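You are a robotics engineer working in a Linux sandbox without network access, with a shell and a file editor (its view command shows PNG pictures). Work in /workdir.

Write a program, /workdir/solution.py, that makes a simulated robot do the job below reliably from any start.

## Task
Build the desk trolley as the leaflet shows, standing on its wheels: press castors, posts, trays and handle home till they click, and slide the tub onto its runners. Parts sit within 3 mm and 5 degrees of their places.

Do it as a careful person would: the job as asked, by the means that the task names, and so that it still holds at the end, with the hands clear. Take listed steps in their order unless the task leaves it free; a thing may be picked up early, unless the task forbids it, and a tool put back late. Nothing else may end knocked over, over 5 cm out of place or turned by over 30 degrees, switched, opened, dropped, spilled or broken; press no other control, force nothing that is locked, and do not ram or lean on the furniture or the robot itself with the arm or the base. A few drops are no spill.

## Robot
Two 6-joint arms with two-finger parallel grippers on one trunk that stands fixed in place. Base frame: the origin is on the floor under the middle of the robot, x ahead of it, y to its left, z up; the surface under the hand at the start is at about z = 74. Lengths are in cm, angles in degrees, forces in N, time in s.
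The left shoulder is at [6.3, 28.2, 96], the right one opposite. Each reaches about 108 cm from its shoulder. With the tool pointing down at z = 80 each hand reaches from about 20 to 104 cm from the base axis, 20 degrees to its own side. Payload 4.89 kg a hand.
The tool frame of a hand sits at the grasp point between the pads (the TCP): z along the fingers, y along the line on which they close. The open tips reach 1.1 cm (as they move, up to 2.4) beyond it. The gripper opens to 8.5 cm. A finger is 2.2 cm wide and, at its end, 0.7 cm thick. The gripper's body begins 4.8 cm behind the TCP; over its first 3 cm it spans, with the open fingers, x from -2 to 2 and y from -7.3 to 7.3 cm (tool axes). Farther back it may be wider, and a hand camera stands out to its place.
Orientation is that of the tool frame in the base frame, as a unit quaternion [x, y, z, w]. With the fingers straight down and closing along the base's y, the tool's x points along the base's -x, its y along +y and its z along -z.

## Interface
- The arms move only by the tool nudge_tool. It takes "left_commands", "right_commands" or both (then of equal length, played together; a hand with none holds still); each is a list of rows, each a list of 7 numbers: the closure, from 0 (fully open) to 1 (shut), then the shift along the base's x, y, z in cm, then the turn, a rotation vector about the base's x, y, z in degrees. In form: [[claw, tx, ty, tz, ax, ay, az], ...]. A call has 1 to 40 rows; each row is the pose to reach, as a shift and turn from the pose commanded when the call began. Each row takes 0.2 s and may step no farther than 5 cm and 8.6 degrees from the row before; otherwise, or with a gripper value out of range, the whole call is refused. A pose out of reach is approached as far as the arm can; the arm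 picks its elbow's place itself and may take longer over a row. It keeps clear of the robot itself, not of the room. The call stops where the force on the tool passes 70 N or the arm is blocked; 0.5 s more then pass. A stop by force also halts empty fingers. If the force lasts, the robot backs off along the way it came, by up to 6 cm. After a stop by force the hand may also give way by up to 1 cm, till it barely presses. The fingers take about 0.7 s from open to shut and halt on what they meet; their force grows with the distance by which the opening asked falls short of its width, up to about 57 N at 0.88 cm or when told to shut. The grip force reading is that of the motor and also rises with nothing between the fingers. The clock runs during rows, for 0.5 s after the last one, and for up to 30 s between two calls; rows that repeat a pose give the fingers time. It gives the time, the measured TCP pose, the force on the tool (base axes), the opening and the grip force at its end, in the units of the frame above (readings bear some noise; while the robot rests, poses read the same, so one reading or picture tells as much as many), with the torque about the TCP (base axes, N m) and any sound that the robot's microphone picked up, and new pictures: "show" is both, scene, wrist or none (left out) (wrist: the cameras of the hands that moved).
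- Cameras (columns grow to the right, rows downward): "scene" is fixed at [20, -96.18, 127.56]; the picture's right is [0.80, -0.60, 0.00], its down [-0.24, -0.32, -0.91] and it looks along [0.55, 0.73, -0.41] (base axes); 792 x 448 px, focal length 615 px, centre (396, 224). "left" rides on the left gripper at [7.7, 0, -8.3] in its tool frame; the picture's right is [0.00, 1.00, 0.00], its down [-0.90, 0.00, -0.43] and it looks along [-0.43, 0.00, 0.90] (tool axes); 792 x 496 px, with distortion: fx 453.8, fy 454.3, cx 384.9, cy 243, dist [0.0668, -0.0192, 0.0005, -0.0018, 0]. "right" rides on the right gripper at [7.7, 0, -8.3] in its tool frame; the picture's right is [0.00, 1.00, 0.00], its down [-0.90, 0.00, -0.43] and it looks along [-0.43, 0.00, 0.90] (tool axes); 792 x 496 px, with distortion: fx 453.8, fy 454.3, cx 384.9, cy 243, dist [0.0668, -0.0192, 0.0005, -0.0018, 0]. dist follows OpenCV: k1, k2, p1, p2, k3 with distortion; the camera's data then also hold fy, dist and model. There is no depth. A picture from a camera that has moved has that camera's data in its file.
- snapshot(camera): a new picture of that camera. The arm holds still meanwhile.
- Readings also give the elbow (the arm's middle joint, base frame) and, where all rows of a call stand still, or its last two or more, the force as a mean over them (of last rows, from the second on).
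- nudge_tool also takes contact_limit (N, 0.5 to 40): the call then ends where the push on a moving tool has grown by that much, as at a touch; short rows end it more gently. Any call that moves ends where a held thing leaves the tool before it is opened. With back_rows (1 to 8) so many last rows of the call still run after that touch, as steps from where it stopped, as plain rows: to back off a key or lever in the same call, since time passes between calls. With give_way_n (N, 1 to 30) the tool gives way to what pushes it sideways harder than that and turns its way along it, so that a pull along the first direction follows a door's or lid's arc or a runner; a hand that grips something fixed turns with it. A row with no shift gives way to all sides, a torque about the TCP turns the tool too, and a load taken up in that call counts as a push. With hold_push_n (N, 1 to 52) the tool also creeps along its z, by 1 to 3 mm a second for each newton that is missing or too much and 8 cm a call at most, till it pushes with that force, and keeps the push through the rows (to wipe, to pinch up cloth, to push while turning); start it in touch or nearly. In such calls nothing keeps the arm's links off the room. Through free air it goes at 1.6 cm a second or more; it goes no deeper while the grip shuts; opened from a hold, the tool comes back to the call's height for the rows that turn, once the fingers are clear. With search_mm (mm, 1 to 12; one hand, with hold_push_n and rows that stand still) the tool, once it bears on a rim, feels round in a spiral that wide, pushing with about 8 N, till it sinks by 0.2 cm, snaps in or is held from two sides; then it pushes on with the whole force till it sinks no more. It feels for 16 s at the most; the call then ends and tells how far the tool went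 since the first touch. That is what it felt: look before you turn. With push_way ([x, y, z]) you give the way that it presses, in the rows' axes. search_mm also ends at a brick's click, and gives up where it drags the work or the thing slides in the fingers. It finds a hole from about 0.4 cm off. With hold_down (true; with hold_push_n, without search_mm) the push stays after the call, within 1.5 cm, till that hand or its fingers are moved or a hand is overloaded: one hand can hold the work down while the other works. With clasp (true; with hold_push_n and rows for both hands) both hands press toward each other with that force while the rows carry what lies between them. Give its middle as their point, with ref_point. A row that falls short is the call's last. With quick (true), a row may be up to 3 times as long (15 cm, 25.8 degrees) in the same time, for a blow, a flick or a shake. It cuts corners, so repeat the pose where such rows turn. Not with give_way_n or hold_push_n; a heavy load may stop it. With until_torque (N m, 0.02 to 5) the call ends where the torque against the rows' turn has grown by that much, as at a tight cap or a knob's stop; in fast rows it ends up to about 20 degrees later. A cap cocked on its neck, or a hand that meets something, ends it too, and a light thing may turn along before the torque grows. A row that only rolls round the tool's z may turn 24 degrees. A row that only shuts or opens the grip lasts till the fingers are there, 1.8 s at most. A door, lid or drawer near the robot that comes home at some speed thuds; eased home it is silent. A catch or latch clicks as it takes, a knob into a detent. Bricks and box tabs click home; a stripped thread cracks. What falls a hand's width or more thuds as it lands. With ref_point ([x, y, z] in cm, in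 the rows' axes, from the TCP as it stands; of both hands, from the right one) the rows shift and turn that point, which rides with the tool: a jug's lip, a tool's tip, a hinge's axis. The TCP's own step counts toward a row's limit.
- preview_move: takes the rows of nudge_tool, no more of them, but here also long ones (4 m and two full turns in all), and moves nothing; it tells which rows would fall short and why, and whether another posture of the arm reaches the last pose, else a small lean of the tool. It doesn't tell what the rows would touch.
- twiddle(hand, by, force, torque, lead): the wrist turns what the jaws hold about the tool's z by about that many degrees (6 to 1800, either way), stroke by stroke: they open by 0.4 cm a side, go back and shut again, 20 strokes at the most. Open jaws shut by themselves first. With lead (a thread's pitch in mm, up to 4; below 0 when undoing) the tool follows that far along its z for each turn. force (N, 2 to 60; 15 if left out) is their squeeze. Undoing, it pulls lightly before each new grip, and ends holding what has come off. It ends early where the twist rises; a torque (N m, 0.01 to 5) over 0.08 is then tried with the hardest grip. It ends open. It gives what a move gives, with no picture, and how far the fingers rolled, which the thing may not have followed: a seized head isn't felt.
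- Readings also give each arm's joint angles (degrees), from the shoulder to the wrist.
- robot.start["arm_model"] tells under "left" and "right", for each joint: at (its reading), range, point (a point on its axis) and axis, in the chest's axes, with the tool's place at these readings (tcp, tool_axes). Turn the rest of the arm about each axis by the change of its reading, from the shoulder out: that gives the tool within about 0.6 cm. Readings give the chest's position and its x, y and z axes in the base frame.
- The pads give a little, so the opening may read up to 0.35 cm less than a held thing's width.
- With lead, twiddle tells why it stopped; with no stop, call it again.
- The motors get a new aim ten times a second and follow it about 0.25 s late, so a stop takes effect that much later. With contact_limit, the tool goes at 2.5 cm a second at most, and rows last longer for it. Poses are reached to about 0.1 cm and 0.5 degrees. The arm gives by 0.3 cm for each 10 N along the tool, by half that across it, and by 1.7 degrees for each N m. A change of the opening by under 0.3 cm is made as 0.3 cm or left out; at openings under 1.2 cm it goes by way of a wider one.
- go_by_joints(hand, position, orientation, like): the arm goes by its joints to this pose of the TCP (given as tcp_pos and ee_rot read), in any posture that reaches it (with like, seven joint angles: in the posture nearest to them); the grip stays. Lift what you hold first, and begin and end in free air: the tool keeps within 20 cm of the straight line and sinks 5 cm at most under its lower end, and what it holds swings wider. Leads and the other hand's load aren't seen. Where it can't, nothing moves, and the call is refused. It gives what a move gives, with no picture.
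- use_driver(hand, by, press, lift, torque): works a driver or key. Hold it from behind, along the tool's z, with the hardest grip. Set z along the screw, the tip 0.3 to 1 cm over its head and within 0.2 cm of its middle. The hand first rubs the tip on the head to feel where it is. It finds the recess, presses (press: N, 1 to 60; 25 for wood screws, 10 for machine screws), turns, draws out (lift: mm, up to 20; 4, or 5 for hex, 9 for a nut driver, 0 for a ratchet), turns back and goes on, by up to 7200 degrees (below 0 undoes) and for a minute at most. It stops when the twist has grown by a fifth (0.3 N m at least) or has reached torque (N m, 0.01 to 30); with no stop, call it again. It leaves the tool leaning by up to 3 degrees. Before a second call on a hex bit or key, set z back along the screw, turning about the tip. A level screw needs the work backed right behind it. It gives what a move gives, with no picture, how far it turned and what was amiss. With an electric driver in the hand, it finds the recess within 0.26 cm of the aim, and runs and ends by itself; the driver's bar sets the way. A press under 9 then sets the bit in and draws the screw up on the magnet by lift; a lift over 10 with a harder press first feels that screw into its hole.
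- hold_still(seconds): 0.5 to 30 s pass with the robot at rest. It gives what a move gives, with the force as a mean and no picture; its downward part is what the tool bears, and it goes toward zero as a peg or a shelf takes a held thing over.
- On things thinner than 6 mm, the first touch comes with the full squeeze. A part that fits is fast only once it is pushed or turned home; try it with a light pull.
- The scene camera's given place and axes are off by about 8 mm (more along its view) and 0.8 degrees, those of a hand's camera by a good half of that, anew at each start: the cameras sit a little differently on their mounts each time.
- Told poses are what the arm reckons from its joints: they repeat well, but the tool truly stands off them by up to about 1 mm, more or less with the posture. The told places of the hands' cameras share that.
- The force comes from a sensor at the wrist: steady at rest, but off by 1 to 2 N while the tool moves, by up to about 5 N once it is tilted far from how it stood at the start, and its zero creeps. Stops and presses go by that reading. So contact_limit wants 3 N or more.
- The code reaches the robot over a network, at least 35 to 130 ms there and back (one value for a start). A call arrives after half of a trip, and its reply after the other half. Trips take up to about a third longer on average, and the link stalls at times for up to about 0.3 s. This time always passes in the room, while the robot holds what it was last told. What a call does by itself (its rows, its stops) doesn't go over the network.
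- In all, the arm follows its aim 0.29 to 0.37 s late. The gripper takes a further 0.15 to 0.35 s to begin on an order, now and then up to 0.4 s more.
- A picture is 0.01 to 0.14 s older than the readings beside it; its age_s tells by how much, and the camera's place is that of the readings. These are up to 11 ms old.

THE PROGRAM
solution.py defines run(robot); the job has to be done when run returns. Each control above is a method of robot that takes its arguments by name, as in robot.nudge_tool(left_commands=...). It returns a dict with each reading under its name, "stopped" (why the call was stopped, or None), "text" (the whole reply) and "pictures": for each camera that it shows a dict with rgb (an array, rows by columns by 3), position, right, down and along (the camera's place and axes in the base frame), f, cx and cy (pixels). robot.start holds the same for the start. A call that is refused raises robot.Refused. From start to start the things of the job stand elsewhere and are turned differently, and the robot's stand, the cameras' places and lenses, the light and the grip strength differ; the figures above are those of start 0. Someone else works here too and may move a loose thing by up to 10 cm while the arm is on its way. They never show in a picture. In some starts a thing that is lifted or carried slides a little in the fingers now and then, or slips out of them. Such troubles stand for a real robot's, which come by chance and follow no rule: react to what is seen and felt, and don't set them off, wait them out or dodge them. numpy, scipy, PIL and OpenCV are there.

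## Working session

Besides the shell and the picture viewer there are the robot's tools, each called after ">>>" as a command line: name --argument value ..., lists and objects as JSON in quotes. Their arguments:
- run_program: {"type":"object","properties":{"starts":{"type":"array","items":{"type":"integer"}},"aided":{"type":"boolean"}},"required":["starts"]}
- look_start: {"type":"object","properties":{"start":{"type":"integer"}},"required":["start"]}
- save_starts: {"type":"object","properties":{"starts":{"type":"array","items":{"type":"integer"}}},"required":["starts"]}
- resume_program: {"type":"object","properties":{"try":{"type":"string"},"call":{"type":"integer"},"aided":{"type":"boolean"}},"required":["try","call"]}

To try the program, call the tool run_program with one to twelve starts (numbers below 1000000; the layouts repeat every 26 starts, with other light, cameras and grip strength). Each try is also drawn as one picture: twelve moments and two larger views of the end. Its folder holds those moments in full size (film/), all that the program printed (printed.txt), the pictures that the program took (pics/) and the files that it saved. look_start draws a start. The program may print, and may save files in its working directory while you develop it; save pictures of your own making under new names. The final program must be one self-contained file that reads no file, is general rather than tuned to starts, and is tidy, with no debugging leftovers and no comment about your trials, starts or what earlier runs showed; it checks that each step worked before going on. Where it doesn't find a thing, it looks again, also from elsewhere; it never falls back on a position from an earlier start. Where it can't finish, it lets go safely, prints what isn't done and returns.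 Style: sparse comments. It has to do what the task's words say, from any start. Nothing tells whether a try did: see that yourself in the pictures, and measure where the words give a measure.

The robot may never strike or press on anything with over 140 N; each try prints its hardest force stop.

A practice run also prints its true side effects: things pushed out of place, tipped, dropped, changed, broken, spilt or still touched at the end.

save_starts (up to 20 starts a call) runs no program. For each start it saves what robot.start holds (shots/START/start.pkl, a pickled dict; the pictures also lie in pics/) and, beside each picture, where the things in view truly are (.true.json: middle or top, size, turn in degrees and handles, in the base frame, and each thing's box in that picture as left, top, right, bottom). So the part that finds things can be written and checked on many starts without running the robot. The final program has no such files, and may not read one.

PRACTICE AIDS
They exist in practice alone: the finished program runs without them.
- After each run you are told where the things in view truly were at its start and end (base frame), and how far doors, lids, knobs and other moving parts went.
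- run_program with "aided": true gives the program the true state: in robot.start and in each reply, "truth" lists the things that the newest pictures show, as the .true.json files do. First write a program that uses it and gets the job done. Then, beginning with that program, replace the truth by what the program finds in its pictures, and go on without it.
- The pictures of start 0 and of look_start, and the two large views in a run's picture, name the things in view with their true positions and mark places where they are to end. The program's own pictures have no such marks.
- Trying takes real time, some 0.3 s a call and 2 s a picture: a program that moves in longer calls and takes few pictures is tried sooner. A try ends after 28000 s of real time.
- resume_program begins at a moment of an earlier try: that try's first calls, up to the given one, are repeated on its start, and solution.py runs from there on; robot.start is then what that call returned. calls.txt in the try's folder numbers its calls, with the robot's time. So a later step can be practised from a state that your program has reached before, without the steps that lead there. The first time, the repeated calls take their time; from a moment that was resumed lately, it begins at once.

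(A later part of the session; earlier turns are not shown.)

```bash
cd /workdir; cat src/a_geom.py src/b_shape.py src/c_kin.py
```

```text
"""Builds the desk trolley: castors, posts, shelf, posts, top, handle, tub."""
import collections
import contextlib
import copy
import functools
import heapq
import itertools
import math

import cv2
import numpy as np
from scipy.ndimage import gaussian_filter, maximum_filter1d
from scipy.spatial.transform import Rotation

HANDS = ("left", "right")
X, Y, Z = np.eye(3)
DOWN = np.diag([-1.0, 1.0, -1.0])
MIRROR = np.diag([1.0, -1.0, 1.0])
TABLE = 74.0


class Trouble(Exception):
    """A step could not be done."""


# ---------------------------------------------------------------- geometry

def unit(v):
    v = np.asarray(v, float)
    return v / np.maximum(np.linalg.norm(v, axis=-1, keepdims=True), 1e-12)


def turn(axis, degrees):
    return cv2.Rodrigues(unit(axis) * np.radians(degrees))[0]


def turn_vector(R):
    return np.degrees(Rotation.from_matrix(R).as_rotvec())


def angle(a, b):
    return np.degrees(np.arccos(np.clip(unit(a) @ unit(b), -1, 1)))


def heading(v):
    return np.degrees(np.arctan2(v[1], v[0]))


def wrap(degrees, period=360):
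    return (degrees + period / 2) % period - period / 2


def pose(R=None, p=(0, 0, 0)):
    T = np.eye(4)
    T[:3, 3] = p
    if R is not None:
        T[:3, :3] = R
    return T


def flat(x, y, z, yaw):
    return pose(turn(Z, yaw), (x, y, z))


def inv(T):
    return pose(T[:3, :3].T, -T[:3, :3].T @ T[:3, 3])


def apply(T, P):
    return np.asarray(P, float) @ T[:3, :3].T + T[:3, 3]


def shifted(T, d):
    return pose(T[:3, :3], T[:3, 3] + d)


def swung(T, R, about):
    return pose(R @ T[:3, :3], R @ (T[:3, 3] - about) + about)


def frame(z, y):
    """Axes with the given z, and y as near as can be to the given one."""
    z = unit(z)
    x = unit(np.cross(y, z))
    return np.column_stack([x, np.cross(z, x), z])


def across(axis):
    return frame(axis, X if abs(unit(axis)[0]) < 0.8 else Y)


def align(a, b):
    """The least turn that takes direction a to b."""
    axis = np.cross(unit(a), unit(b))
    return turn(axis if np.linalg.norm(axis) > 1e-9 else across(a)[:, 0], angle(a, b))


def apart(A, B):
    cos = (np.trace(A[:3, :3].T @ B[:3, :3]) - 1) / 2
    return np.linalg.norm(A[:3, 3] - B[:3, 3]), np.degrees(np.arccos(np.clip(cos, -1, 1)))



def straight(A, B, step):
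    """Poses from after A up to B."""
    far, bent = apart(A, B)
    swing = np.radians(turn_vector(B[:3, :3] @ A[:3, :3].T))
    n = int(max(1, np.ceil(far / step), np.ceil(bent / 3)))
    return [pose(cv2.Rodrigues(t * swing)[0] @ A[:3, :3], A[:3, 3] + t * (B[:3, 3] - A[:3, 3])) for t in np.arange(1, n + 1) / n]

# ---------------------------------------------------------------- shapes

def portions(counts):
    """For items cut into so many pieces: each piece's item, and its middle from 0 to 1."""
    counts = counts.astype(int)
    k = np.repeat(np.arange(len(counts)), counts)
    return k, ((np.arange(len(k)) - (np.cumsum(counts) - counts)[k] + 0.5) / counts[k])[:, None]


class Shape:
    """A union of boxes and rods, with the edges that a camera sees of it."""

    def __init__(self):
        self.boxes, self.rods, self.lines, self.rings, self.tubes = [], [], [], [], []

    def box(self, lo, hi, edges=1.0):
        lo, hi = np.minimum(lo, hi).astype(float), np.maximum(lo, hi).astype(float)
        self.boxes.append(((lo + hi) / 2, (hi - lo) / 2))
        corners = np.array(list(itertools.product(*zip(lo, hi))))
        if edges:
            for i, j in itertools.combinations(range(8), 2):
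                if i ^ j in (1, 2, 4):
                    self.line(corners[i], corners[j], edges)
        return self

    def rod(self, a, b, r, edges=1.0, caps=(1.0, 1.0), r_end=None):
        a, b = np.array(a, float), np.array(b, float)
        r_end = r if r_end is None else r_end
        self.rods.append((a, b, min(r, r_end)))
        if edges:
            self.tubes.append((a, b, r, r_end, edges, np.zeros(3)))
        for centre, radius, weight in ((a, r, caps[0]), (b, r_end, caps[1])):
            if weight:
                self.ring(centre, b - a, radius, weight)
        return self

    def rounded(self, a, b, inward, r, weight=1.0, crease=0.2):
        """An edge from a to b that is rounded off; inward is the sum of its faces' inward normals."""
        self.tubes.append((a + r * inward, b + r * inward, r, r, weight, inward))
        return self.line(a + 0.3 * r * inward, b + 0.3 * r * inward, crease) if crease else self

    def line(self, a, b, weight=1.0):
        self.lines.append((np.array(a, float), np.array(b, float), weight))
        return self

    def ring(self, centre, axis, r, weight=1.0):
        self.rings.append((np.array(centre, float), across(axis), r, weight))
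        return self

    def add(self, other, by):
        self.boxes += [(centre + by, half) for centre, half in other.boxes]
        self.rings += [(centre + by, *rest) for centre, *rest in other.rings]
        for kind in ("rods", "lines", "tubes"):
            getattr(self, kind).extend((a + by, b + by, *rest) for a, b, *rest in getattr(other, kind))
        return self

    def bounds(self, R=np.eye(3)):
        ends = [R @ centre + k * np.abs(R) @ half for centre, half in self.boxes for k in (-1, 1)]
        for a, b, r in self.rods:
            ends += [R @ p + k * r * np.sqrt(1.0001 - (R @ unit(b - a)) ** 2) for p in (a, b) for k in (-1, 1)]
        return np.min(ends, 0), np.max(ends, 0)

    def middle(self):
        return np.mean(self.bounds(), 0)

    def balls(self, least=0.3):
        """Rows of x, y, z, radius that together fill the shape."""
        found = []
        for centre, half in self.boxes:
            r = max(half.min(), least)
            inner = np.maximum(half - r, 0)
            grid = [np.linspace(-h, h, 1 + int(np.ceil(1.3 * h / r))) for h in inner]
            found += [(*(centre + p), r) for p in itertools.product(*grid)]
        for a, b, r in self.rods:
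            length = np.linalg.norm(b - a)
            inner = max(length / 2 - 0.7 * r, 0)
            found += [(*((a + b) / 2 + t * unit(b - a)), r) for t in np.linspace(-inner, inner, 1 + int(np.ceil(2 * inner / r)))]
        return np.array(found)

    def edges(self, eye, step):
        """Points, tangents and weights of the edges that are in sight from eye."""
        found = []
        lines = [np.array(k) for k in zip(*self.lines)] or [np.zeros((0, 3)), np.zeros((0, 3)), np.zeros(0)]
        if self.tubes:
            a, b, ra, rb, weight, inward = (np.array(k) for k in zip(*self.tubes))
            axis = unit(b - a)
            up = ((eye - a) * axis).sum(1)
            off = eye - a - axis * up[:, None]
            cos = ((ra + (rb - ra) * up / np.linalg.norm(b - a, axis=1)) / (np.linalg.norm(off, axis=1) + 1e-9))[:, None]
            for side in (-1, 1):
                n = unit(off) * cos + side * np.cross(axis, unit(off)) * np.sqrt(np.maximum(1 - cos * cos, 0))
                new = a + ra[:, None] * n, b + rb[:, None] * n, weight
                outside = (np.abs(cos[:, 0]) < 0.95) & (((n + 0.47 * inward) * inward).sum(1) <= 0)
                lines = [np.concatenate([old, k[outside]]) for old, k in zip(lines, new)]
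        a, b, weight = lines
        k, t = portions(np.maximum(1, np.linalg.norm(b - a, axis=1) / step))
        found.append((a[k] + (b - a)[k] * t, unit(b - a)[k], weight[k]))
        if self.rings:
            centre, R, r, weight = (np.array(k) for k in zip(*self.rings))
            k, t = portions(np.maximum(14, 2 * np.pi * r / step))
            cos, sin = np.cos(2 * np.pi * t), np.sin(2 * np.pi * t)
            found.append((centre[k] + r[k, None] * (cos * R[k, :, 0] + sin * R[k, :, 1]),
                          cos * R[k, :, 1] - sin * R[k, :, 0], weight[k]))
        P, along, weight = (np.concatenate(k) for k in zip(*found))
        seen = ~self.hides(eye, P + 0.04 * unit(eye - P), -0.02)
        return P[seen], along[seen], weight[seen]

    def hides(self, eye, P, grow=0.0):
        """Whether the shape lies between eye and each point."""
        D = np.ascontiguousarray((P - eye).T) + 1e-9
        hit = np.zeros(len(P), bool)
        for centre, half in self.boxes:
            t0, t1 = (centre - half - grow - eye)[:, None] / D, (centre + half + grow - eye)[:, None] / D
            enter, leave = np.minimum(t0, t1).max(0), np.maximum(t0, t1).min(0)
            hit |= (enter < leave) & (enter < 1) & (leave > 0)
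        squares = (D * D).sum(0)
        for a, b, r in self.rods:
            length, o = math.dist(a, b), eye - a
            axis = (b - a) / length
            da, oa = axis @ D + 1e-12, o @ axis
            A, B = squares - da * da + 1e-9, o @ D - oa * da
            disc = B * B - A * (o @ o - oa * oa - (r + grow) ** 2)
            near = np.nonzero(disc > 0)[0]
            if len(near):
                A, B, da, root = A[near], B[near], da[near], np.sqrt(disc[near])
                t0, t1 = (-grow - oa) / da, (length + grow - oa) / da
                enter = np.maximum((-B - root) / A, np.minimum(t0, t1))
                leave = np.minimum((-B + root) / A, np.maximum(t0, t1))
                hit[near] |= (enter < leave) & (enter < 1) & (leave > 0)
        return hit

    def distance(self, P):
        """Signed distance of each point from the shape."""
        best = np.full(len(P), np.inf)
        parts = [np.abs(P - centre) - half for centre, half in self.boxes]
        for a, b, r in self.rods:
            length, axis = np.linalg.norm(b - a), unit(b - a)
            h = (P - a) @ axis
            radial = np.linalg.norm(P - a - h[:, None] * axis, axis=1)
            parts.append(np.column_stack([radial - r, np.abs(h - length / 2) - length / 2]))
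        for q in parts:
            best = np.minimum(best, np.linalg.norm(np.maximum(q, 0), axis=1) + np.minimum(q.max(1), 0))
        return best

# ---------------------------------------------------------------- the arms' joints

SHOULDER = np.array([6.0, -42.0, 96.0])
UPPER_ARM, FOREARM, WRIST_SIDE, WRIST_LINK, TOOL_LENGTH = 42.5, 39.2, 13.4, 10.0, 24.2
JOINT_LOW = np.array([-165, -90, 14, -61, 12, -171.0])
JOINT_HIGH = np.array([165, 107, 159, 269, 155, 171.0])
LENS = pose(turn(Y, -25.4) @ turn(Z, 90), (7.68, 0, -8.29))


def mirrored(side, T):
    """The left arm is the right one's mirror image."""
    M = pose(MIRROR)
    return M @ T @ M if side > 0 else np.asarray(T)


def turns(k, degrees):
    c, s = np.cos(np.radians(degrees)), np.sin(np.radians(degrees))
    R = np.tile(np.eye(3), (len(c), 1, 1))
    i, j = (k + 1) % 3, (k + 2) % 3
    R[:, i, i], R[:, i, j], R[:, j, i], R[:, j, j] = c, -s, s, c
    return R


def joints(side, poses):
    """Joint angles for tool poses; a pose out of reach gives the stretched arm."""
    T = mirrored(side, np.asarray(poses))
    w = T[:, :3, 3] - TOOL_LENGTH * T[:, :3, 2] - SHOULDER
    rho = np.maximum(np.hypot(w[:, 0], w[:, 1]), WRIST_SIDE + 0.1)
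    pan = np.degrees(np.arctan2(w[:, 1], w[:, 0]) - np.arcsin(WRIST_SIDE / rho))
    M = turns(2, -pan) @ T[:, :3, :3] @ DOWN
    pitch = np.arctan2(M[:, 0, 2], M[:, 2, 2])
    r = np.sqrt(rho ** 2 - WRIST_SIDE ** 2) - WRIST_LINK * np.cos(pitch)
    z = w[:, 2] + WRIST_LINK * np.sin(pitch)
    elbow = np.arccos(np.clip((r * r + z * z - UPPER_ARM ** 2 - FOREARM ** 2) / (2 * UPPER_ARM * FOREARM), -1, 1))
    lift = np.arctan2(r, z) - np.arctan2(FOREARM * np.sin(elbow), UPPER_ARM + FOREARM * np.cos(elbow))
    rest = [lift, elbow, lift + elbow - pitch, np.arccos(np.clip(-M[:, 1, 2], -1, 1)),
            -np.arctan2(M[:, 1, 0], M[:, 1, 1])]
    return np.column_stack([pan, np.degrees(rest).T])


def leeway(q):
    """Degrees to the nearest joint limit; below 0 where the pose can't be had."""
    return np.minimum(q - JOINT_LOW, JOINT_HIGH - q).min(-1)


def skeleton(side, q):
    """Tool poses, and the corners of the arm from the shoulder to the wrist, for joint angles."""
    a, b = np.radians(q[:, 1]), np.radians(q[:, 1] + q[:, 2])
    pan, pitch = turns(2, q[:, 0]), turns(1, q[:, 1] + q[:, 2] - q[:, 3])
    elbow = UPPER_ARM * np.column_stack([np.sin(a), 0 * a, np.cos(a)])
    end = elbow + FOREARM * np.column_stack([np.sin(b), 0 * b, np.cos(b)])
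    side_step = WRIST_SIDE * Y
    points = np.stack([0 * elbow + side_step, elbow + side_step, elbow, end, end + side_step,
                       end + side_step + WRIST_LINK * pitch[:, :, 0]], 1)
    points = points @ pan.transpose(0, 2, 1) + SHOULDER
    T = np.tile(np.eye(4), (len(q), 1, 1))
    T[:, :3, :3] = pan @ pitch @ turns(0, 90 - q[:, 4]) @ DOWN @ turns(2, q[:, 5])
    T[:, :3, 3] = points[:, -1] + TOOL_LENGTH * T[:, :3, 2]
    return mirrored(side, T), points * (1, -side, 1)


def course(side, A, B, step):
    """Poses on a straight line from A to B, turning the way that the joints allow."""
    qa, qb = joints(side, [A, B])
    far, bent = apart(A, B)
    plain = bent < 25 and abs(qb[5] - qa[5]) < 120
    n = int(max(1, np.ceil(far / step), np.ceil(bent / 6.5)))
    while True:
        t = np.linspace(0, 1, n + 1)[:, None]
        T = skeleton(side, qa + (qb - qa) * t)[0]
        if plain:
            T[:, :3, :3] = Rotation.from_rotvec(t * np.radians(turn_vector(B[:3, :3] @ A[:3, :3].T))).as_matrix() @ A[:3, :3]
        T[:, :3, 3] = A[:3, 3] + (B[:3, 3] - A[:3, 3]) * t
        T[0], T[-1] = A, B
        worst = max(apart(*pair)[1] for pair in zip(T, T[1:]))
        if worst < 7:
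            return T[1:]
        n = int(np.ceil(n * worst / 6.5))


def leaning(yaw, lean=0.0):
    """Tool axes with the fingers down, then leant toward yaw; the camera is on the other side."""
    return turn(Z, yaw) @ turn(Y, -lean) @ DOWN


def sighting(point, distance, yaw, pitch, roll=0.0):
    """The tool pose whose camera has the point in view, clear of the fingers."""
    axes = turn(Z, yaw) @ turn(Y, -pitch) @ turn(Z, roll)
    R = axes @ turn(Y, 25.4 - 5) @ DOWN
    return pose(R, point + axes[:, 2] * distance - R @ LENS[:3, 3])
```

```bash
cd /workdir; cat src/d_vision.py src/e_parts.py src/f_robot.py
```

```text
# ---------------------------------------------------------------- pictures

OTHER, BLUE, CREAM, WOOD, BLACK, GREY, HIDDEN = range(7)


class Camera:
    """What is known of one hand camera: its error on the mount, and its colour cast."""

    def __init__(self):
        self.error = np.eye(4)
        self.cast = None


def told_pose(picture):
    U, _, Vt = np.linalg.svd(np.column_stack([picture[k] for k in ("right", "down", "along")]))
    return pose(U @ Vt, picture["position"])


class View:
    """One picture, with what hides parts of it as (shape, pose) pairs."""

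    def __init__(self, picture, camera, screens=()):
        self.camera, self.screens = camera, list(screens)
        self.told = told_pose(picture)
        self.f = np.array([picture["f"], picture.get("fy", picture["f"])])
        self.centre = np.array([picture["cx"], picture["cy"]])
        self.dist = np.array(picture.get("dist", np.zeros(5)), float)
        rgb = np.asarray(picture["rgb"], np.float32)
        self.size = np.array(rgb.shape[1::-1])
        self.image = cv2.GaussianBlur(rgb, (0, 0), 0.7)
        self.label = self._classify(cv2.GaussianBlur(rgb, (0, 0), 1.0))
        self._masks, self._shown = {}, (None, None)

    def _classify(self, rgb):
        r, g, b = np.moveaxis(np.log(rgb + 4), 2, 0)
        warm, green, light = r - b, g - (r + b) / 2, rgb.mean(2)
        table = (warm < -0.35) & (np.abs(green) < 0.18) & (light > 35)
        if table.mean() > 0.08:
            self.camera.cast = np.median(warm[table]) + 0.63, np.median(green[table]) - 0.04
        cast = self.camera.cast or (0.0, 0.0)
        warm, green = warm - cast[0], green - cast[1]
        level = np.median(light[table]) if table.mean() > 0.08 else np.percentile(light, 60)
        label = np.full(light.shape, OTHER, np.uint8)
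        plain = np.abs(green - 0.05) < 0.2
        label[plain & (np.abs(warm) < 0.33)] = GREY
        label[plain & (warm < -0.3)] = BLUE
        label[(warm > 0.1) & (warm < 0.62) & (green > 0.19 * warm) & (green < 0.3)] = CREAM
        label[(warm > 0.42) & (green <= 0.19 * warm) & (green > -0.1)] = WOOD
        label[(light < 0.62 * level) & (np.abs(warm + 0.02) < 0.26) & (np.abs(green) < 0.11)] = BLACK
        return label

    @property
    def T(self):
        return self.told @ self.camera.error

    @property
    def eye(self):
        return self.T[:3, 3]

    def mask(self, colours):
        if colours not in self._masks:
            doubtful = 0.5 * (self.label == GREY) * (CREAM in colours)
            mask = np.maximum(np.isin(self.label, colours), doubtful).astype(np.float32)
            self._masks[colours] = cv2.GaussianBlur(mask, (0, 0), 1.2)
        return self._masks[colours]

    def project(self, P):
        back = inv(self.T).astype(P.dtype)
        x, y, depth = back[:3, :3] @ P.T + back[:3, 3:]
        depth = np.maximum(depth, 1e-3)
        x, y = (x / depth).clip(-1.5, 1.5), (y / depth).clip(-1.5, 1.5)
        r2 = x * x + y * y
        (k1, k2, p1, p2, k3), (fx, fy), (cx, cy) = self.dist.tolist(), self.f.tolist(), self.centre.tolist()
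        near = np.minimum(r2, 1.6)
        gain = 1 + near * (k1 + near * (k2 + near * k3)) + 2 * p1 * y + 2 * p2 * x
        return np.column_stack([(x * gain + p2 * r2) * fx + cx, (y * gain + p1 * r2) * fy + cy])

    def rays(self, uv):
        K = np.array([[self.f[0], 0, self.centre[0]], [0, self.f[1], self.centre[1]], [0, 0, 1]])
        xy = cv2.undistortPoints(np.array(uv, float).reshape(-1, 1, 2), K, self.dist).reshape(-1, 2)
        return np.column_stack([xy, np.ones(len(xy))]) @ self.T[:3, :3].T

    def on_plane(self, uv, z):
        d = self.rays(uv)
        return self.eye + d * ((z - self.eye[2]) / d[:, 2:])

    def within(self, uv, margin=3):
        u, v = uv.T
        return (u > margin) & (v > margin) & (u < self.size[0] - 1 - margin) & (v < self.size[1] - 1 - margin)

    def shown(self):
        """The labels, with the hands blanked out."""
        if self._shown[0] is not self.camera.error:
            w, h = self.size // 8
            ends = self.eye + 70 * self.rays(np.mgrid[:h, :w][::-1].reshape(2, -1).T * 8 + 3.5)
            hidden = np.zeros(len(ends), bool)
            for shape, T in self.screens:
                hidden |= shape.hides(apply(inv(T), self.eye), apply(inv(T), ends), 0.3)
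            hidden = np.kron(hidden.reshape(h, w), np.ones((8, 8), bool))
            label = self.label.copy()
            label[:8 * h, :8 * w][hidden] = HIDDEN
            self._shown = self.camera.error, label
        return self._shown[1]

    def sees(self, P, others=()):
        seen = self.within(self.project(P))
        for shape, T in self.screens + list(others):
            back = inv(T)
            seen[seen] = ~shape.hides(apply(back, self.eye), apply(back, P[seen]))
        return seen


def sample(image, uv):
    shape = uv.shape[:-1]
    uv = uv.reshape(-1, 2).astype(np.float32)
    uv = np.concatenate([uv, np.zeros((-len(uv) % 1000 or 1000 * (len(uv) == 0), 2), np.float32)])
    out = cv2.remap(image, uv.reshape(-1, 1000, 2), None, cv2.INTER_LINEAR, borderMode=cv2.BORDER_REPLICATE)
    return out.reshape(len(uv), -1)[:int(np.prod(shape))].reshape(shape + image.shape[2:])


def edge_slopes(view, shape, T, reach, colours, others):
    """How the picture changes across the shape's edges, by half pixels. With colours, only its outline against that mask."""
    eye = apply(inv(T), view.eye)
    P, along, weight = shape.edges(eye, max(0.12, np.linalg.norm(eye) / 90))
    seen = view.sees(apply(T, P), others)
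    P, along, weight = P[seen], along[seen], weight[seen]
    side = unit(np.cross(along, P - eye))
    if colours:
        near = [shape.hides(eye, eye + 3 * (P + 0.12 * k * side - eye)) for k in (-1, 1)]
        side = side * np.where(near[0], 1, -1)[:, None]
        P, along, side, weight = (k[near[0] != near[1]] for k in (P, along, side, np.ones(len(P))))
    W = apply(T, P)
    uv = view.project(W)
    tangent = unit(view.project(apply(T, P + 0.01 * along)) - uv)
    normal = tangent[:, ::-1] * (1, -1)
    normal *= np.where(((view.project(apply(T, P + 0.01 * side)) - uv) * normal).sum(1) < 0, -1, 1)[:, None]
    s = np.arange(-reach - 1.5, reach + 1.75, 0.5)
    spots = uv[:, None] + s[:, None] * normal[:, None]
    image = view.mask(colours) if colours else view.image
    profile = sum(sample(image, spots + k * tangent[:, None]) for k in (-1.3, 0, 1.3)) / 3
    slope = profile[:, :-4] - profile[:, 4:]
    slope = slope / 0.2 if colours else np.linalg.norm(slope, axis=2) / (4 + 0.03 * profile[:, 2:-2].mean(2))
    before, middle, after = slope[:, :-2], slope[:, 1:-1], slope[:, 2:]
    peaks = np.where((middle >= before) & (middle > after) & (middle > 1), middle, 0)
    return P, normal, weight, peaks, s[3:-3] + 0.25 * (after - before) / np.maximum(2 * middle - before - after, 1e-6)


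def match_edges(view, shape, T, reach, colours=None, others=()):
    """Pairs the shape's edges with the picture's."""
    P, normal, weight, peaks, offsets = edge_slopes(view, shape, T, reach, colours, others)
    nearness = np.exp(-0.7 * np.linspace(-1, 1, peaks.shape[1]) ** 2)
    pick = np.arange(len(P)), (np.sqrt(peaks.clip(0, 8)) * nearness).argmax(1)
    target = (view.project(apply(T, P)) * normal).sum(1) + np.where(peaks[pick] > 0, offsets[pick], 0)
    return P, normal, target, weight, (peaks[pick] / 3).clip(0, 1)


def rates(view, fit, P, normal):
    """How fast edge points cross the picture as the fit moves, and as the camera does."""
    W, R = apply(fit.T, P), view.T[:3, :3]
    Q = (W - view.eye) @ R
    dQ = normal * view.f / Q[:, 2:]
    dQ = np.column_stack([dQ, -(dQ * Q[:, :2]).sum(1) / Q[:, 2]])
    dW = dQ @ R.T
    return np.hstack([dW, np.cross(W - apply(fit.T, fit.pivot), dW)]) @ fit.basis, -np.hstack([dQ, np.cross(Q, dQ)])


class Fit:
    """A shape whose pose is sought. spread holds its leeway: shifts (cm), then turns (degrees), in axes."""

    def __init__(self, shape, T, spread, colours=(CREAM,), axes=None, pivot=(0, 0, 0)):
        self.shape, self.T, self.colours, self.pivot = shape, T.copy(), colours, np.array(pivot, float)
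        axes = np.eye(3) if axes is None else axes
        scale = np.concatenate([spread[:3], np.radians(spread[3:])])
        self.basis = np.kron(np.eye(2), axes) * scale
        self.gone = np.zeros(6)
        self.score = self.evidence = 0.0

    def at(self, T):
        fit = copy.copy(self)
        fit.T, fit.gone = T, np.zeros(6)
        return fit

    def step(self, x):
        move = self.basis @ x
        self.T = shifted(swung(self.T, cv2.Rodrigues(move[3:])[0], apply(self.T, self.pivot)), move[:3])
        self.gone += x
        return self


COARSE = ((16, True), (10, True), (6, True), (4, False), (3, False), (2, False), (2, False))
FINE = COARSE[3:]
CLOSE = ((6, False),) + FINE
SCORE = lambda fit: fit.score


def adjust(views, fits, plan=COARSE, cameras=(), others=()):
    """Moves the fits, and the given cameras on their mounts, till the edges agree with the views."""
    bodies = list(fits) + list(cameras)
    n = 6 * len(bodies)
    for reach, outline in plan:
        pairs = []
        for view in views:
            for k, fit in enumerate(fits):
                if view in getattr(fit, "views", views):
                    rest = list(others) + [(f.shape, f.T) for f in fits if f is not fit and view in getattr(f, "views", views)]
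                    pairs.append((view, k) + match_edges(view, fit.shape, fit.T, reach,
                                                         fit.colours if outline else None, rest))
        for sweep in range(3):
            H = np.eye(n)
            g = -np.concatenate([b.gone for b in bodies])
            tally = np.zeros((len(fits), 2))
            for view, k, P, normal, target, weight, strength in pairs:
                miss = target - (view.project(apply(fits[k].T, P)) * normal).sum(1)
                J = np.zeros((len(P), n))
                J[:, 6 * k:6 * k + 6], by_camera = rates(view, fits[k], P, normal)
                for j, mount in enumerate(cameras, len(fits)):
                    if mount.camera is view.camera:
                        J[:, 6 * j:6 * j + 6] = by_camera @ mount.basis
                width = max(0.7, reach * 0.4 / (1 + 0.5 * sweep))
                w = weight * strength / (1 + (miss / width) ** 2) ** 2 / (2.0 * width) ** 2
                H += J.T @ (J * w[:, None])
                g += J.T @ (w * miss)
                tally[k] += (weight * (strength > 0) * np.exp(-(miss / 1.5) ** 2)).sum(), weight.sum()
            x = np.linalg.solve(H, g)
            for j, body in enumerate(bodies):
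                body.step(x[6 * j:6 * j + 6])
    for fit, (agreeing, total) in zip(fits, tally):
        fit.score, fit.evidence = agreeing / (total + 5), (agreeing - 0.45 * total) / len(views)
    return fits[0]


def scan(views, fit, others, most=4):
    """The likeliest few poses within the fit's leeway, since edges that run side by side can mislead one."""
    J, weights, answers, grid = [], [], [], np.linspace(-1.5, 1.5, 121)
    for view, colours in itertools.product(views, (None, fit.colours)):
        scale = view.f[0] / max(np.linalg.norm(apply(fit.T, fit.shape.middle) - view.eye), 10)
        P, normal, weight, peaks, _ = edge_slopes(view, fit.shape, fit.T, round(1.5 * scale), colours, others)
        columns = np.rint(np.linspace(0, peaks.shape[1] - 1, len(grid))).astype(int)
        answers.append(maximum_filter1d((peaks / 5).clip(0, 1), 2)[:, columns])
        J.append(rates(view, fit, P, normal)[0] / scale / (grid[1] - grid[0]))
        weights.append(weight)
    J, weights, answers = (np.concatenate(k).astype(np.float32) for k in (J, weights, answers))
    random, x = np.random.default_rng(0), np.zeros((1, 6))
    for scatter, blur, count in ((1.4, 8, 5000), (0.5, 5, 3000), (0.25, 3.5, 2000), (0.12, 3, 1500)):
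        x = np.vstack([x, x[random.integers(len(x), size=count)] + random.normal(0, scatter, (count, 6))])
        near = np.maximum.reduce([np.roll(answers, k, 1) * np.exp(-(k / blur) ** 2) for k in range(-2 * int(blur), 2 * int(blur) + 1)])
        near[:, [0, -1]] = 0
        columns = (x.astype(np.float32) @ J.T + len(grid) / 2).clip(0, len(grid) - 1).astype(np.int32)
        merit = near.ravel()[columns + len(grid) * np.arange(len(J), dtype=np.int32)] @ weights / (weights.sum() + 1)
        x = x[np.argsort(0.003 * (x * x).sum(1) - merit)[:count // 25]]
    chosen = []
    for candidate in x:
        if len(chosen) < most and all(np.abs(J @ (candidate - other)).max(initial=0) > 8 for other in chosen):
            chosen.append(candidate)
    return [fit.at(fit.T).step(candidate).T for candidate in chosen]


def refit(views, fit, others=(), plan=COARSE):
    """The best fit from several starts."""
    tried = lambda T, plan: adjust(views, [fit.at(T)], plan, others=others)
    return max([tried(fit.T, plan)] + [tried(T, FINE) for T in scan(views, fit, others)], key=SCORE)


def register(views, fits, others=(), pinned=1):
    """Fits a part and the trolley to each other. All but the first views may shift a little, as the arms' readings do."""
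    part, trolley = fits
    part = refit(views, part, [*others, (trolley.shape, trolley.T)])
    trolley = refit(views, trolley, [*others, (part.shape, part.T)])
    fits = [fit.at(fit.T) for fit in (part, trolley)]
    for view in views[pinned:]:
        view.camera = copy.copy(view.camera)
    adjust(views, fits, FINE, [Mount(view.camera, (0.2, 0.2, 0.2), 0.2) for view in views[pinned:]], others)
    return fits


class Mount:
    """A camera's place on its mount, as something to adjust."""

    def __init__(self, camera, shifts=(0.6, 0.6, 1.0), degrees=0.7):
        self.camera = camera
        self.basis = np.diag([*shifts] + [np.radians(degrees)] * 3)
        self.gone = np.zeros(6)

    def step(self, x):
        move = self.basis @ x
        self.camera.error = self.camera.error @ pose(cv2.Rodrigues(move[3:])[0], move[:3])
        self.gone += x
# ---------------------------------------------------------------- the parts

CORNERS = np.array([(9.2, 5.7, 0), (9.2, -5.7, 0), (-9.2, -5.7, 0), (-9.2, 5.7, 0)])
WALL_X, WALL_Y, WALL, RIM, FLOOR = 10.34, 6.85, 0.64, 2.6, 0.55
STUB, RUNNER = 1.32, 1.1
STEM, WHEEL, WHEEL_WIDTH = 1.1, 1.425, 2.68
AXLE = np.array([0.885, 0, 2.34])
POST, SPIGOT, TIER = 8.55, 1.15, 10.11
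WHEELS_HIGH = STUB + AXLE[2] + WHEEL
BAR = np.array([2.37, 0, 4.71])
TUB_RIM, TUB_WALL, TUB_HANGS, TUB_SAG = 3.6, 5.84, 0.55, 4.3


def tray_shape(kind):
    """A tray, open side up, from the middle of its underside."""
    s = Shape().box((0.3 - WALL_X, 0.3 - WALL_Y, 0.03), (WALL_X - 0.3, WALL_Y - 0.3, FLOOR), 0)
    for k in (-1, 1):
        for out, far, along in ((k * X, WALL_X, 4.15 * Y), (k * Y, WALL_Y, 7.65 * X)):
            foot, top = far * out, (RIM - 0.03) * Z
            s.box(foot + 0.03 * (Z - out) - 1.08 * along, foot - (WALL - 0.03) * out + top - 0.03 * Z + 1.08 * along, 0)
< truncated lines 309-374 >
...in np.array([(k, -1, 0), (k, 1, 0)]):
            s.rounded(body * out + 0.5 * Z, body * out + under, -out, 1.08, 3, 0)
            s.box((body - 1.2) * out + 0.3 * Z, (body - 0.36) * out + under, 0)
    return s


def fingertip(width):
    """How far the tips reach beyond the TCP at this opening."""
    return 2.35 - 5.7 * (1 - np.sqrt(1 - (max(width / 2 - 0.55, 0) / 5.7) ** 2))


@functools.cache
def hand_shape(width, camera=True):
    s, tip, gap = Shape(), fingertip(width), width / 2
    for k in (-1, 1):
        s.box((-1.1, k * gap, tip - 3.75), (1.1, k * (gap + 0.7), tip))
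        s.box((-0.7, k * (gap + 0.5), tip - 3.75), (0.7, k * (gap + 1.35), tip - 0.6))
        s.box((-1.4, k * (gap + 0.1), tip - 5.6), (1.4, k * (gap + 2.8), tip - 3.7))
        s.rod((0, k * (gap + 2.0), tip - 4.8), (0, k * (4.9 + 0.08 * width), -7.2 - 0.25 * width), 1.2)
        s.rod((0, k * (gap + 0.9), tip - 5.0), (0, k * 1.3, -8), 1.1)
    s.box((-2, -4.2, -10.5), (2, 4.2, -4.9)).rod(-22 * Z, -10 * Z, 4.0).box((-5.4, -1.7, -12), (-2.9, 1.7, -8.2))
    if camera:
        s.box((6.0, -1.9, -11.7), (10.1, 1.9, -7.8)).rod((3.5, 0, -12.3), (7.5, 0, -10.3), 0.9)
    return s


@functools.cache
def filling(shape, least):
    return shape.balls(least)


class Thing:
    def __init__(self, name, shape, T=None, colours=(CREAM,)):
        self.name, self.T, self.colours = name, T, colours
        self.reshape(shape)

    def reshape(self, shape):
        self.shape, self.bounds = shape, shape.bounds()
        self.crate = Shape().box(*self.bounds, 0)

    @property
    def balls(self):
        return filling(self.shape, 0.5)

    @property
    def core(self):
        return filling(self.shape, 0.8)[:, :3]

    @property
    def body(self):
        return self.shape, self.T

    @property
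    def middle(self):
        return apply(self.T, (self.bounds[0] + self.bounds[1]) / 2)

    def corners(self, grow=0.0):
        return apply(self.T, list(itertools.product(*zip(self.bounds[0] - grow, self.bounds[1] + grow))))

    def fit(self, spread, **more):
        return Fit(self.shape, self.T, spread, self.colours, **more)

    def distance(self, P, within=np.inf):
        """Signed distances; those beyond within are only bounded from below."""
        P = apply(inv(self.T), P)
        d = np.maximum(self.bounds[0] - P, P - self.bounds[1]).max(-1)
        near = d < within
        if near.any():
            d[near] = self.shape.distance(P[near])
        return d
# ---------------------------------------------------------------- moving

OPEN = 8.5
TRUNK = 22.8, 30
KNUCKLES = np.array([(0, 5.7, -8.5, 1.2), (0, -5.7, -8.5, 1.2), (0, 0, -12.8, 4.0), (0, 0, -9, 4.0), (8, 0, -9.8, -2.2)])
FOREARM_END = 7.9
LINK_RADII = np.array([8.9, 5.7, 6.7, 5.7, 5.4])
LINK, ALONG = portions(np.array([5, 1, 7, 3, 3]))
ALONG = ALONG + 0.5 / np.bincount(LINK)[LINK, None]
LINK_BALLS = np.eye(6)[LINK] * (1 - ALONG) + np.eye(6)[LINK + 1] * ALONG


def backed(T, by):
    return shifted(T, -by * T[:3, 2])


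def nearest(P, r, things, care):
    """For each set of balls, its least distance from the things, up to care."""
    lo, hi = (P - r[:, None]).min(1), (P + r[:, None]).max(1)
    least = np.full(len(P), float(care))
    for thing in things:
        corners = thing.corners()
        near = ((lo < corners.max(0) + care) & (hi > corners.min(0) - care)).all(1)
        if near.any():
            least[near] = np.minimum(least[near], (thing.distance(P[near], r + care) - r).min(1))
    return least


def room_for(thing, poses, things, care=3.0):
    poses = np.asarray(poses)
    P = thing.balls[:, :3] @ poses[:, :3, :3].transpose(0, 2, 1) + poses[:, None, :3, 3]
    return nearest(P, thing.balls[:, 3], [other for other in things if other is not thing], care)


class Arm:
    def __init__(self, name):
        self.name, self.side = name, 1 if name == "left" else -1
        self.camera = Camera()
        self.claw, self.aim, self.short = 0.0, None, False
        self.grasp = self.load = self.hold = self.lay = None
        self.held_width = self.swing = 0.0

    def read(self, reply):
        get = lambda key: reply[self.name + "_" + key]
        self.T = pose(Rotation.from_quat(get("ee_rot")).as_matrix(), get("tcp_pos"))
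        self.force, self.width = np.array(get("ft_force")), float(get("grip_width"))
        if self.load:
            self.load.T = self.T @ self.hold

    @property
    def gap(self):
        return round(max(self.width, 0.0), 1)

    @property
    def shoulder(self):
        return SHOULDER * (1, -self.side, 1)

    @property
    def rest(self):
        return pose(leaning(-10 * self.side, 10), (46, 46 * self.side, 104))

    def bearing(self, point):
        return heading(point - self.shoulder)

    def reaches(self, poses):
        return leeway(joints(self.side, poses)) >= 0

    def strain(self, poses):
        """A cost that grows toward the joint limits, and is infinite at them."""
        spare = leeway(joints(self.side, poses))
        return np.where(spare > 2, np.maximum(1 - spare / 15, 0) ** 2, np.inf)

    def things(self, T=None, width=None):
        """The hand and the links as things in the other arm's way."""
        T = self.T if T is None else T
        points = skeleton(self.side, joints(self.side, [T]))[1][0]
        links = Shape()
        for a, b, r in zip(points, points[1:], LINK_RADII):
            links.rod(a - 0.85 * r * unit(b - a), b + 0.85 * r * unit(b - a), r)
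        return [Thing("hand", hand_shape(self.gap if width is None else width), T), Thing("links", links, np.eye(4))]


class Mover:
    """The two arms among the things on the table."""

    def __init__(self, robot):
        self.robot = robot
        self.left, self.right = self.arms = [Arm(name) for name in HANDS]
        self.things = []
        self.snapped = False
        self.random = np.random.default_rng(1)
        self.read(robot.start)
        for arm in self.arms:
            arm.aim = arm.T

    def other(self, arm):
        return self.right if arm is self.left else self.left

    def read(self, reply):
        for arm in self.arms:
            arm.read(reply)
        self.snapped |= any(line.startswith("heard") and ("snap" in line or "click" in line)
                            for line in reply["text"].split("\n"))
        for arm in self.arms:
            if arm.load and arm.width < 0.6 * arm.held_width:
                name, arm.load = arm.load.name, None
                raise Trouble(f"the {name} slipped out of the fingers")

    def pause(self, seconds=0.5):
        self.read(self.robot.hold_still(seconds=seconds))

    def look(self, arm):
        picture = self.robot.snapshot(camera=arm.name)["pictures"][arm.name]
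        screens = [(hand_shape(arm.gap, False), arm.T)] + [thing.body for thing in self.other(arm).things()]
        return View(picture, arm.camera, screens)

    def follow(self, arm, poses, **options):
        """Runs through the poses; gives the reason if it was stopped."""
        poses = list(poses)
        while poses:
            rows = []
            for T in poses[:40]:
                row = np.concatenate([[arm.claw], T[:3, 3] - arm.aim[:3, 3], turn_vector(T[:3, :3] @ arm.aim[:3, :3].T)])
                if rows and (np.linalg.norm(row[4:] - rows[-1][4:]) > 8.4 or np.linalg.norm(row[4:]) > 150):
                    break
                rows.append(row)
            try:
                reply = self.robot.nudge_tool(**{arm.name + "_commands": np.array(rows).tolist()}, **options)
            except self.robot.Refused as refusal:
                raise Trouble(f"a move was refused: {refusal}")
            aim, poses = poses[len(rows) - 1], poses[len(rows):]
            arm.read(reply)
            arm.short = "out of reach" in reply["text"] and max(apart(arm.T, aim)) > 0.8
            stopped = reply["stopped"] or arm.short and "out of reach"
            arm.aim = arm.T if stopped else aim
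            self.read(reply)
            if stopped:
                return stopped

    def slide(self, arm, T, step=3.0, touch=None):
        """Straight to T. With touch, only till the push has grown by so much; tells whether it got there."""
        options = {"contact_limit": touch} if touch else {}
        for _ in range(3):
            stopped = self.follow(arm, [*course(arm.side, arm.aim, T, step), T], **options)
            if not stopped or "left the tool" not in stopped:
                break
        return not stopped

    def shift(self, arm, by, step=3.0, touch=None):
        return self.slide(arm, shifted(arm.aim, by), step, touch)

    def settle(self, arm, goal, touch=None):
        """In free air: to goal as the joints read it. Tells whether the hand is there."""
        for _ in range(3):
            far, bent = apart(arm.T, goal)
            arm.aim = arm.T
            if far < 0.04 and bent < 0.2:
                return True
            if not self.slide(arm, goal, 1.5, touch if far > 0.3 else None):
                return False
        far, bent = apart(arm.T, goal)
        return far < 0.2 and bent < 1.0

    def relax(self, arm):
        """Takes the push off without moving."""
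        self.slide(arm, arm.T)

    def spread(self, arm, width):
        claw = float(np.clip(1 - width / OPEN, 0, 1))
        if claw != arm.claw:
            arm.claw = claw
            for _ in range(4):
                before = arm.width
                if "force" in (self.follow(arm, [arm.aim] * 3) or ""):
                    raise Trouble("the fingers met something")
                if abs(arm.width - before) < 0.05 or abs(arm.width - width) < 0.15:
                    break

    def around(self, arm, skip=()):
        """The things in an arm's way; skip may name the other arm too."""
        other = self.other(arm)
        return [thing for thing in self.things if thing not in skip] + ([] if other in skip else other.things())

    def clearance(self, arm, poses, things=None, width=None, care=3.0, anyway=False):
        """How near the arm comes to the things, for each pose; -99 where it can't be had. With no width: as it is now."""
        poses, things = np.asarray(poses), self.around(arm) if things is None else things
        carried = lambda balls, T: balls[:, :3] @ T[:, :3, :3].transpose(0, 2, 1) + T[:, None, :3, 3]
        q = joints(arm.side, poses)
        corners = skeleton(arm.side, q)[1]
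        folded = (np.linalg.norm(carried(KNUCKLES, poses) - corners[:, None, 3], axis=2) < KNUCKLES[:, 3] + FOREARM_END).any(1)
        off_trunk = (corners[:, -1, 0] > TRUNK[0]) | (np.abs(corners[:, -1, 1]) > TRUNK[1])
        good = (leeway(q) >= 0) & off_trunk & ~folded | anyway
        result = np.full(len(poses), -99.0)
        balls = filling(hand_shape(arm.gap if width is None else width), 0.3)
        if arm.load and width is None:
            balls = np.vstack([balls, np.column_stack([apply(arm.hold, arm.load.balls[:, :3]), arm.load.balls[:, 3]])])
        if good.any():
            P = np.concatenate([carried(balls, poses[good]), LINK_BALLS @ corners[good]], 1)
            r = np.concatenate([balls[:, 3], LINK_RADII[LINK]])
            result[good] = nearest(P, r, [thing for thing in things if thing is not arm.load], care)
        return result

    def drawn_in(self, arm, T):
        """The pose moved toward the shoulder till it is in reach."""
        toward = unit((arm.shoulder - T[:3, 3]) * (1, 1, 0))
        poses = [shifted(T, toward * d) for d in range(0, 40, 2)]
        return poses[int(np.argmax(arm.reaches(poses)))]

    def routes(self, arm, A, B):
        yield [B]
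        high = max(A[2, 3], B[2, 3])
        for rise in (0, 4, 8, 13, 19, 26, 34):
            up, over = (self.drawn_in(arm, shifted(T, (high + rise - T[2, 3]) * Z)) for T in (A, B))
            yield [up, over, B]
        middle = course(arm.side, A, B, 4.0)
        back = [shifted(backed(T, 5), 5 * Z) for T in (A, B)]
        aside = lambda T, far: shifted(T, far * self.random.uniform((-1, -0.4, -0.2), (0.4, 1, 1)) * (1, arm.side, 1))
        for k in range(60):
            via = aside(middle[self.random.integers(len(middle))], 28)
            yield [back[0], via, back[1], B] if k % 2 else [via, B]
        for k in range(120):
            yield [aside(A, 25), *[aside(arm.rest, 12)] * (k % 2), aside(B, 20), B]

    def route(self, arm, goal, things):
        """Stops on a way to goal that keeps well off the things, and the poses along it."""
        start = arm.aim
        ends = self.clearance(arm, [start, goal], things, anyway=np.array([True, False]))
        cramped = self.clearance(arm, [start], [])[0] < 0
        best = -np.inf, None, None
        for stops in self.routes(arm, start, goal) if ends[1] >= 0 else ():
            stops = [b for a, b in zip([start] + stops, stops) if max(apart(a, b)) > 0.01 or b is goal]
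            path = np.concatenate([course(arm.side, a, b, 2.0) for a, b in zip([start] + stops, stops)])
            q = joints(arm.side, [start, *path])
            if np.abs(np.diff(q, axis=0)).max() > 25 or leeway(q).min() < min(leeway(q)[0], 0) - 0.5:
                continue
            if arm.load and path[:, 0, 3].min() < min(start[0, 3], goal[0, 3], self.table.edge + 8) - 1:
                continue
            near = [np.linalg.norm(path[:, :3, 3] - T[:3, 3], axis=1) for T in (start, goal)]
            wanted = np.minimum(2.0, np.minimum(*(np.clip(c, -1, 2) - 0.25 + 0.12 * d for c, d in zip(ends, near))))
            room = self.clearance(arm, path, things, anyway=np.arange(len(path)) < 3 * cramped)
            if (room - wanted).min() > best[0] and room.min() > np.clip(ends[0] - 0.1, -3, 0.3):
                best = (room - wanted).min(), stops, path
            if best[0] >= 0:
                break
        return best[1:]

    def travel(self, arm, goal, make_way=True):
        """To goal through free air; an idle other arm goes out of the way first."""
        other = self.other(arm)
        if make_way and not other.grasp:
            path = self.route(arm, goal, self.around(arm, [other]))[1]
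            if path is not None and np.abs(self.clearance(arm, path, other.things(), care=4)).min() < 3:
                self.park(other)
        for _ in range(4):
            stops = self.route(arm, goal, self.around(arm))[0]
            if stops and all(self.slide(arm, T, 3.0 if arm.load else 4.5) for T in stops):
                break
            if stops and not arm.short:
                raise Trouble("the arm met something on its way")
            if make_way and not other.grasp:
                self.park(other)
        else:
            raise Trouble("there is no free way for the arm")
        if apart(arm.T, goal)[0] > 0.2 or apart(arm.T, goal)[1] > 0.7:
            self.pause()
        arm.aim = arm.T

    def park(self, arm):
        for up in (0, 8, 16):
            T = shifted(arm.rest, up * Z)
            if self.clearance(arm, [T])[0] > 2:
                return self.travel(arm, T, False) if apart(arm.T, T)[0] > 1 else None
```

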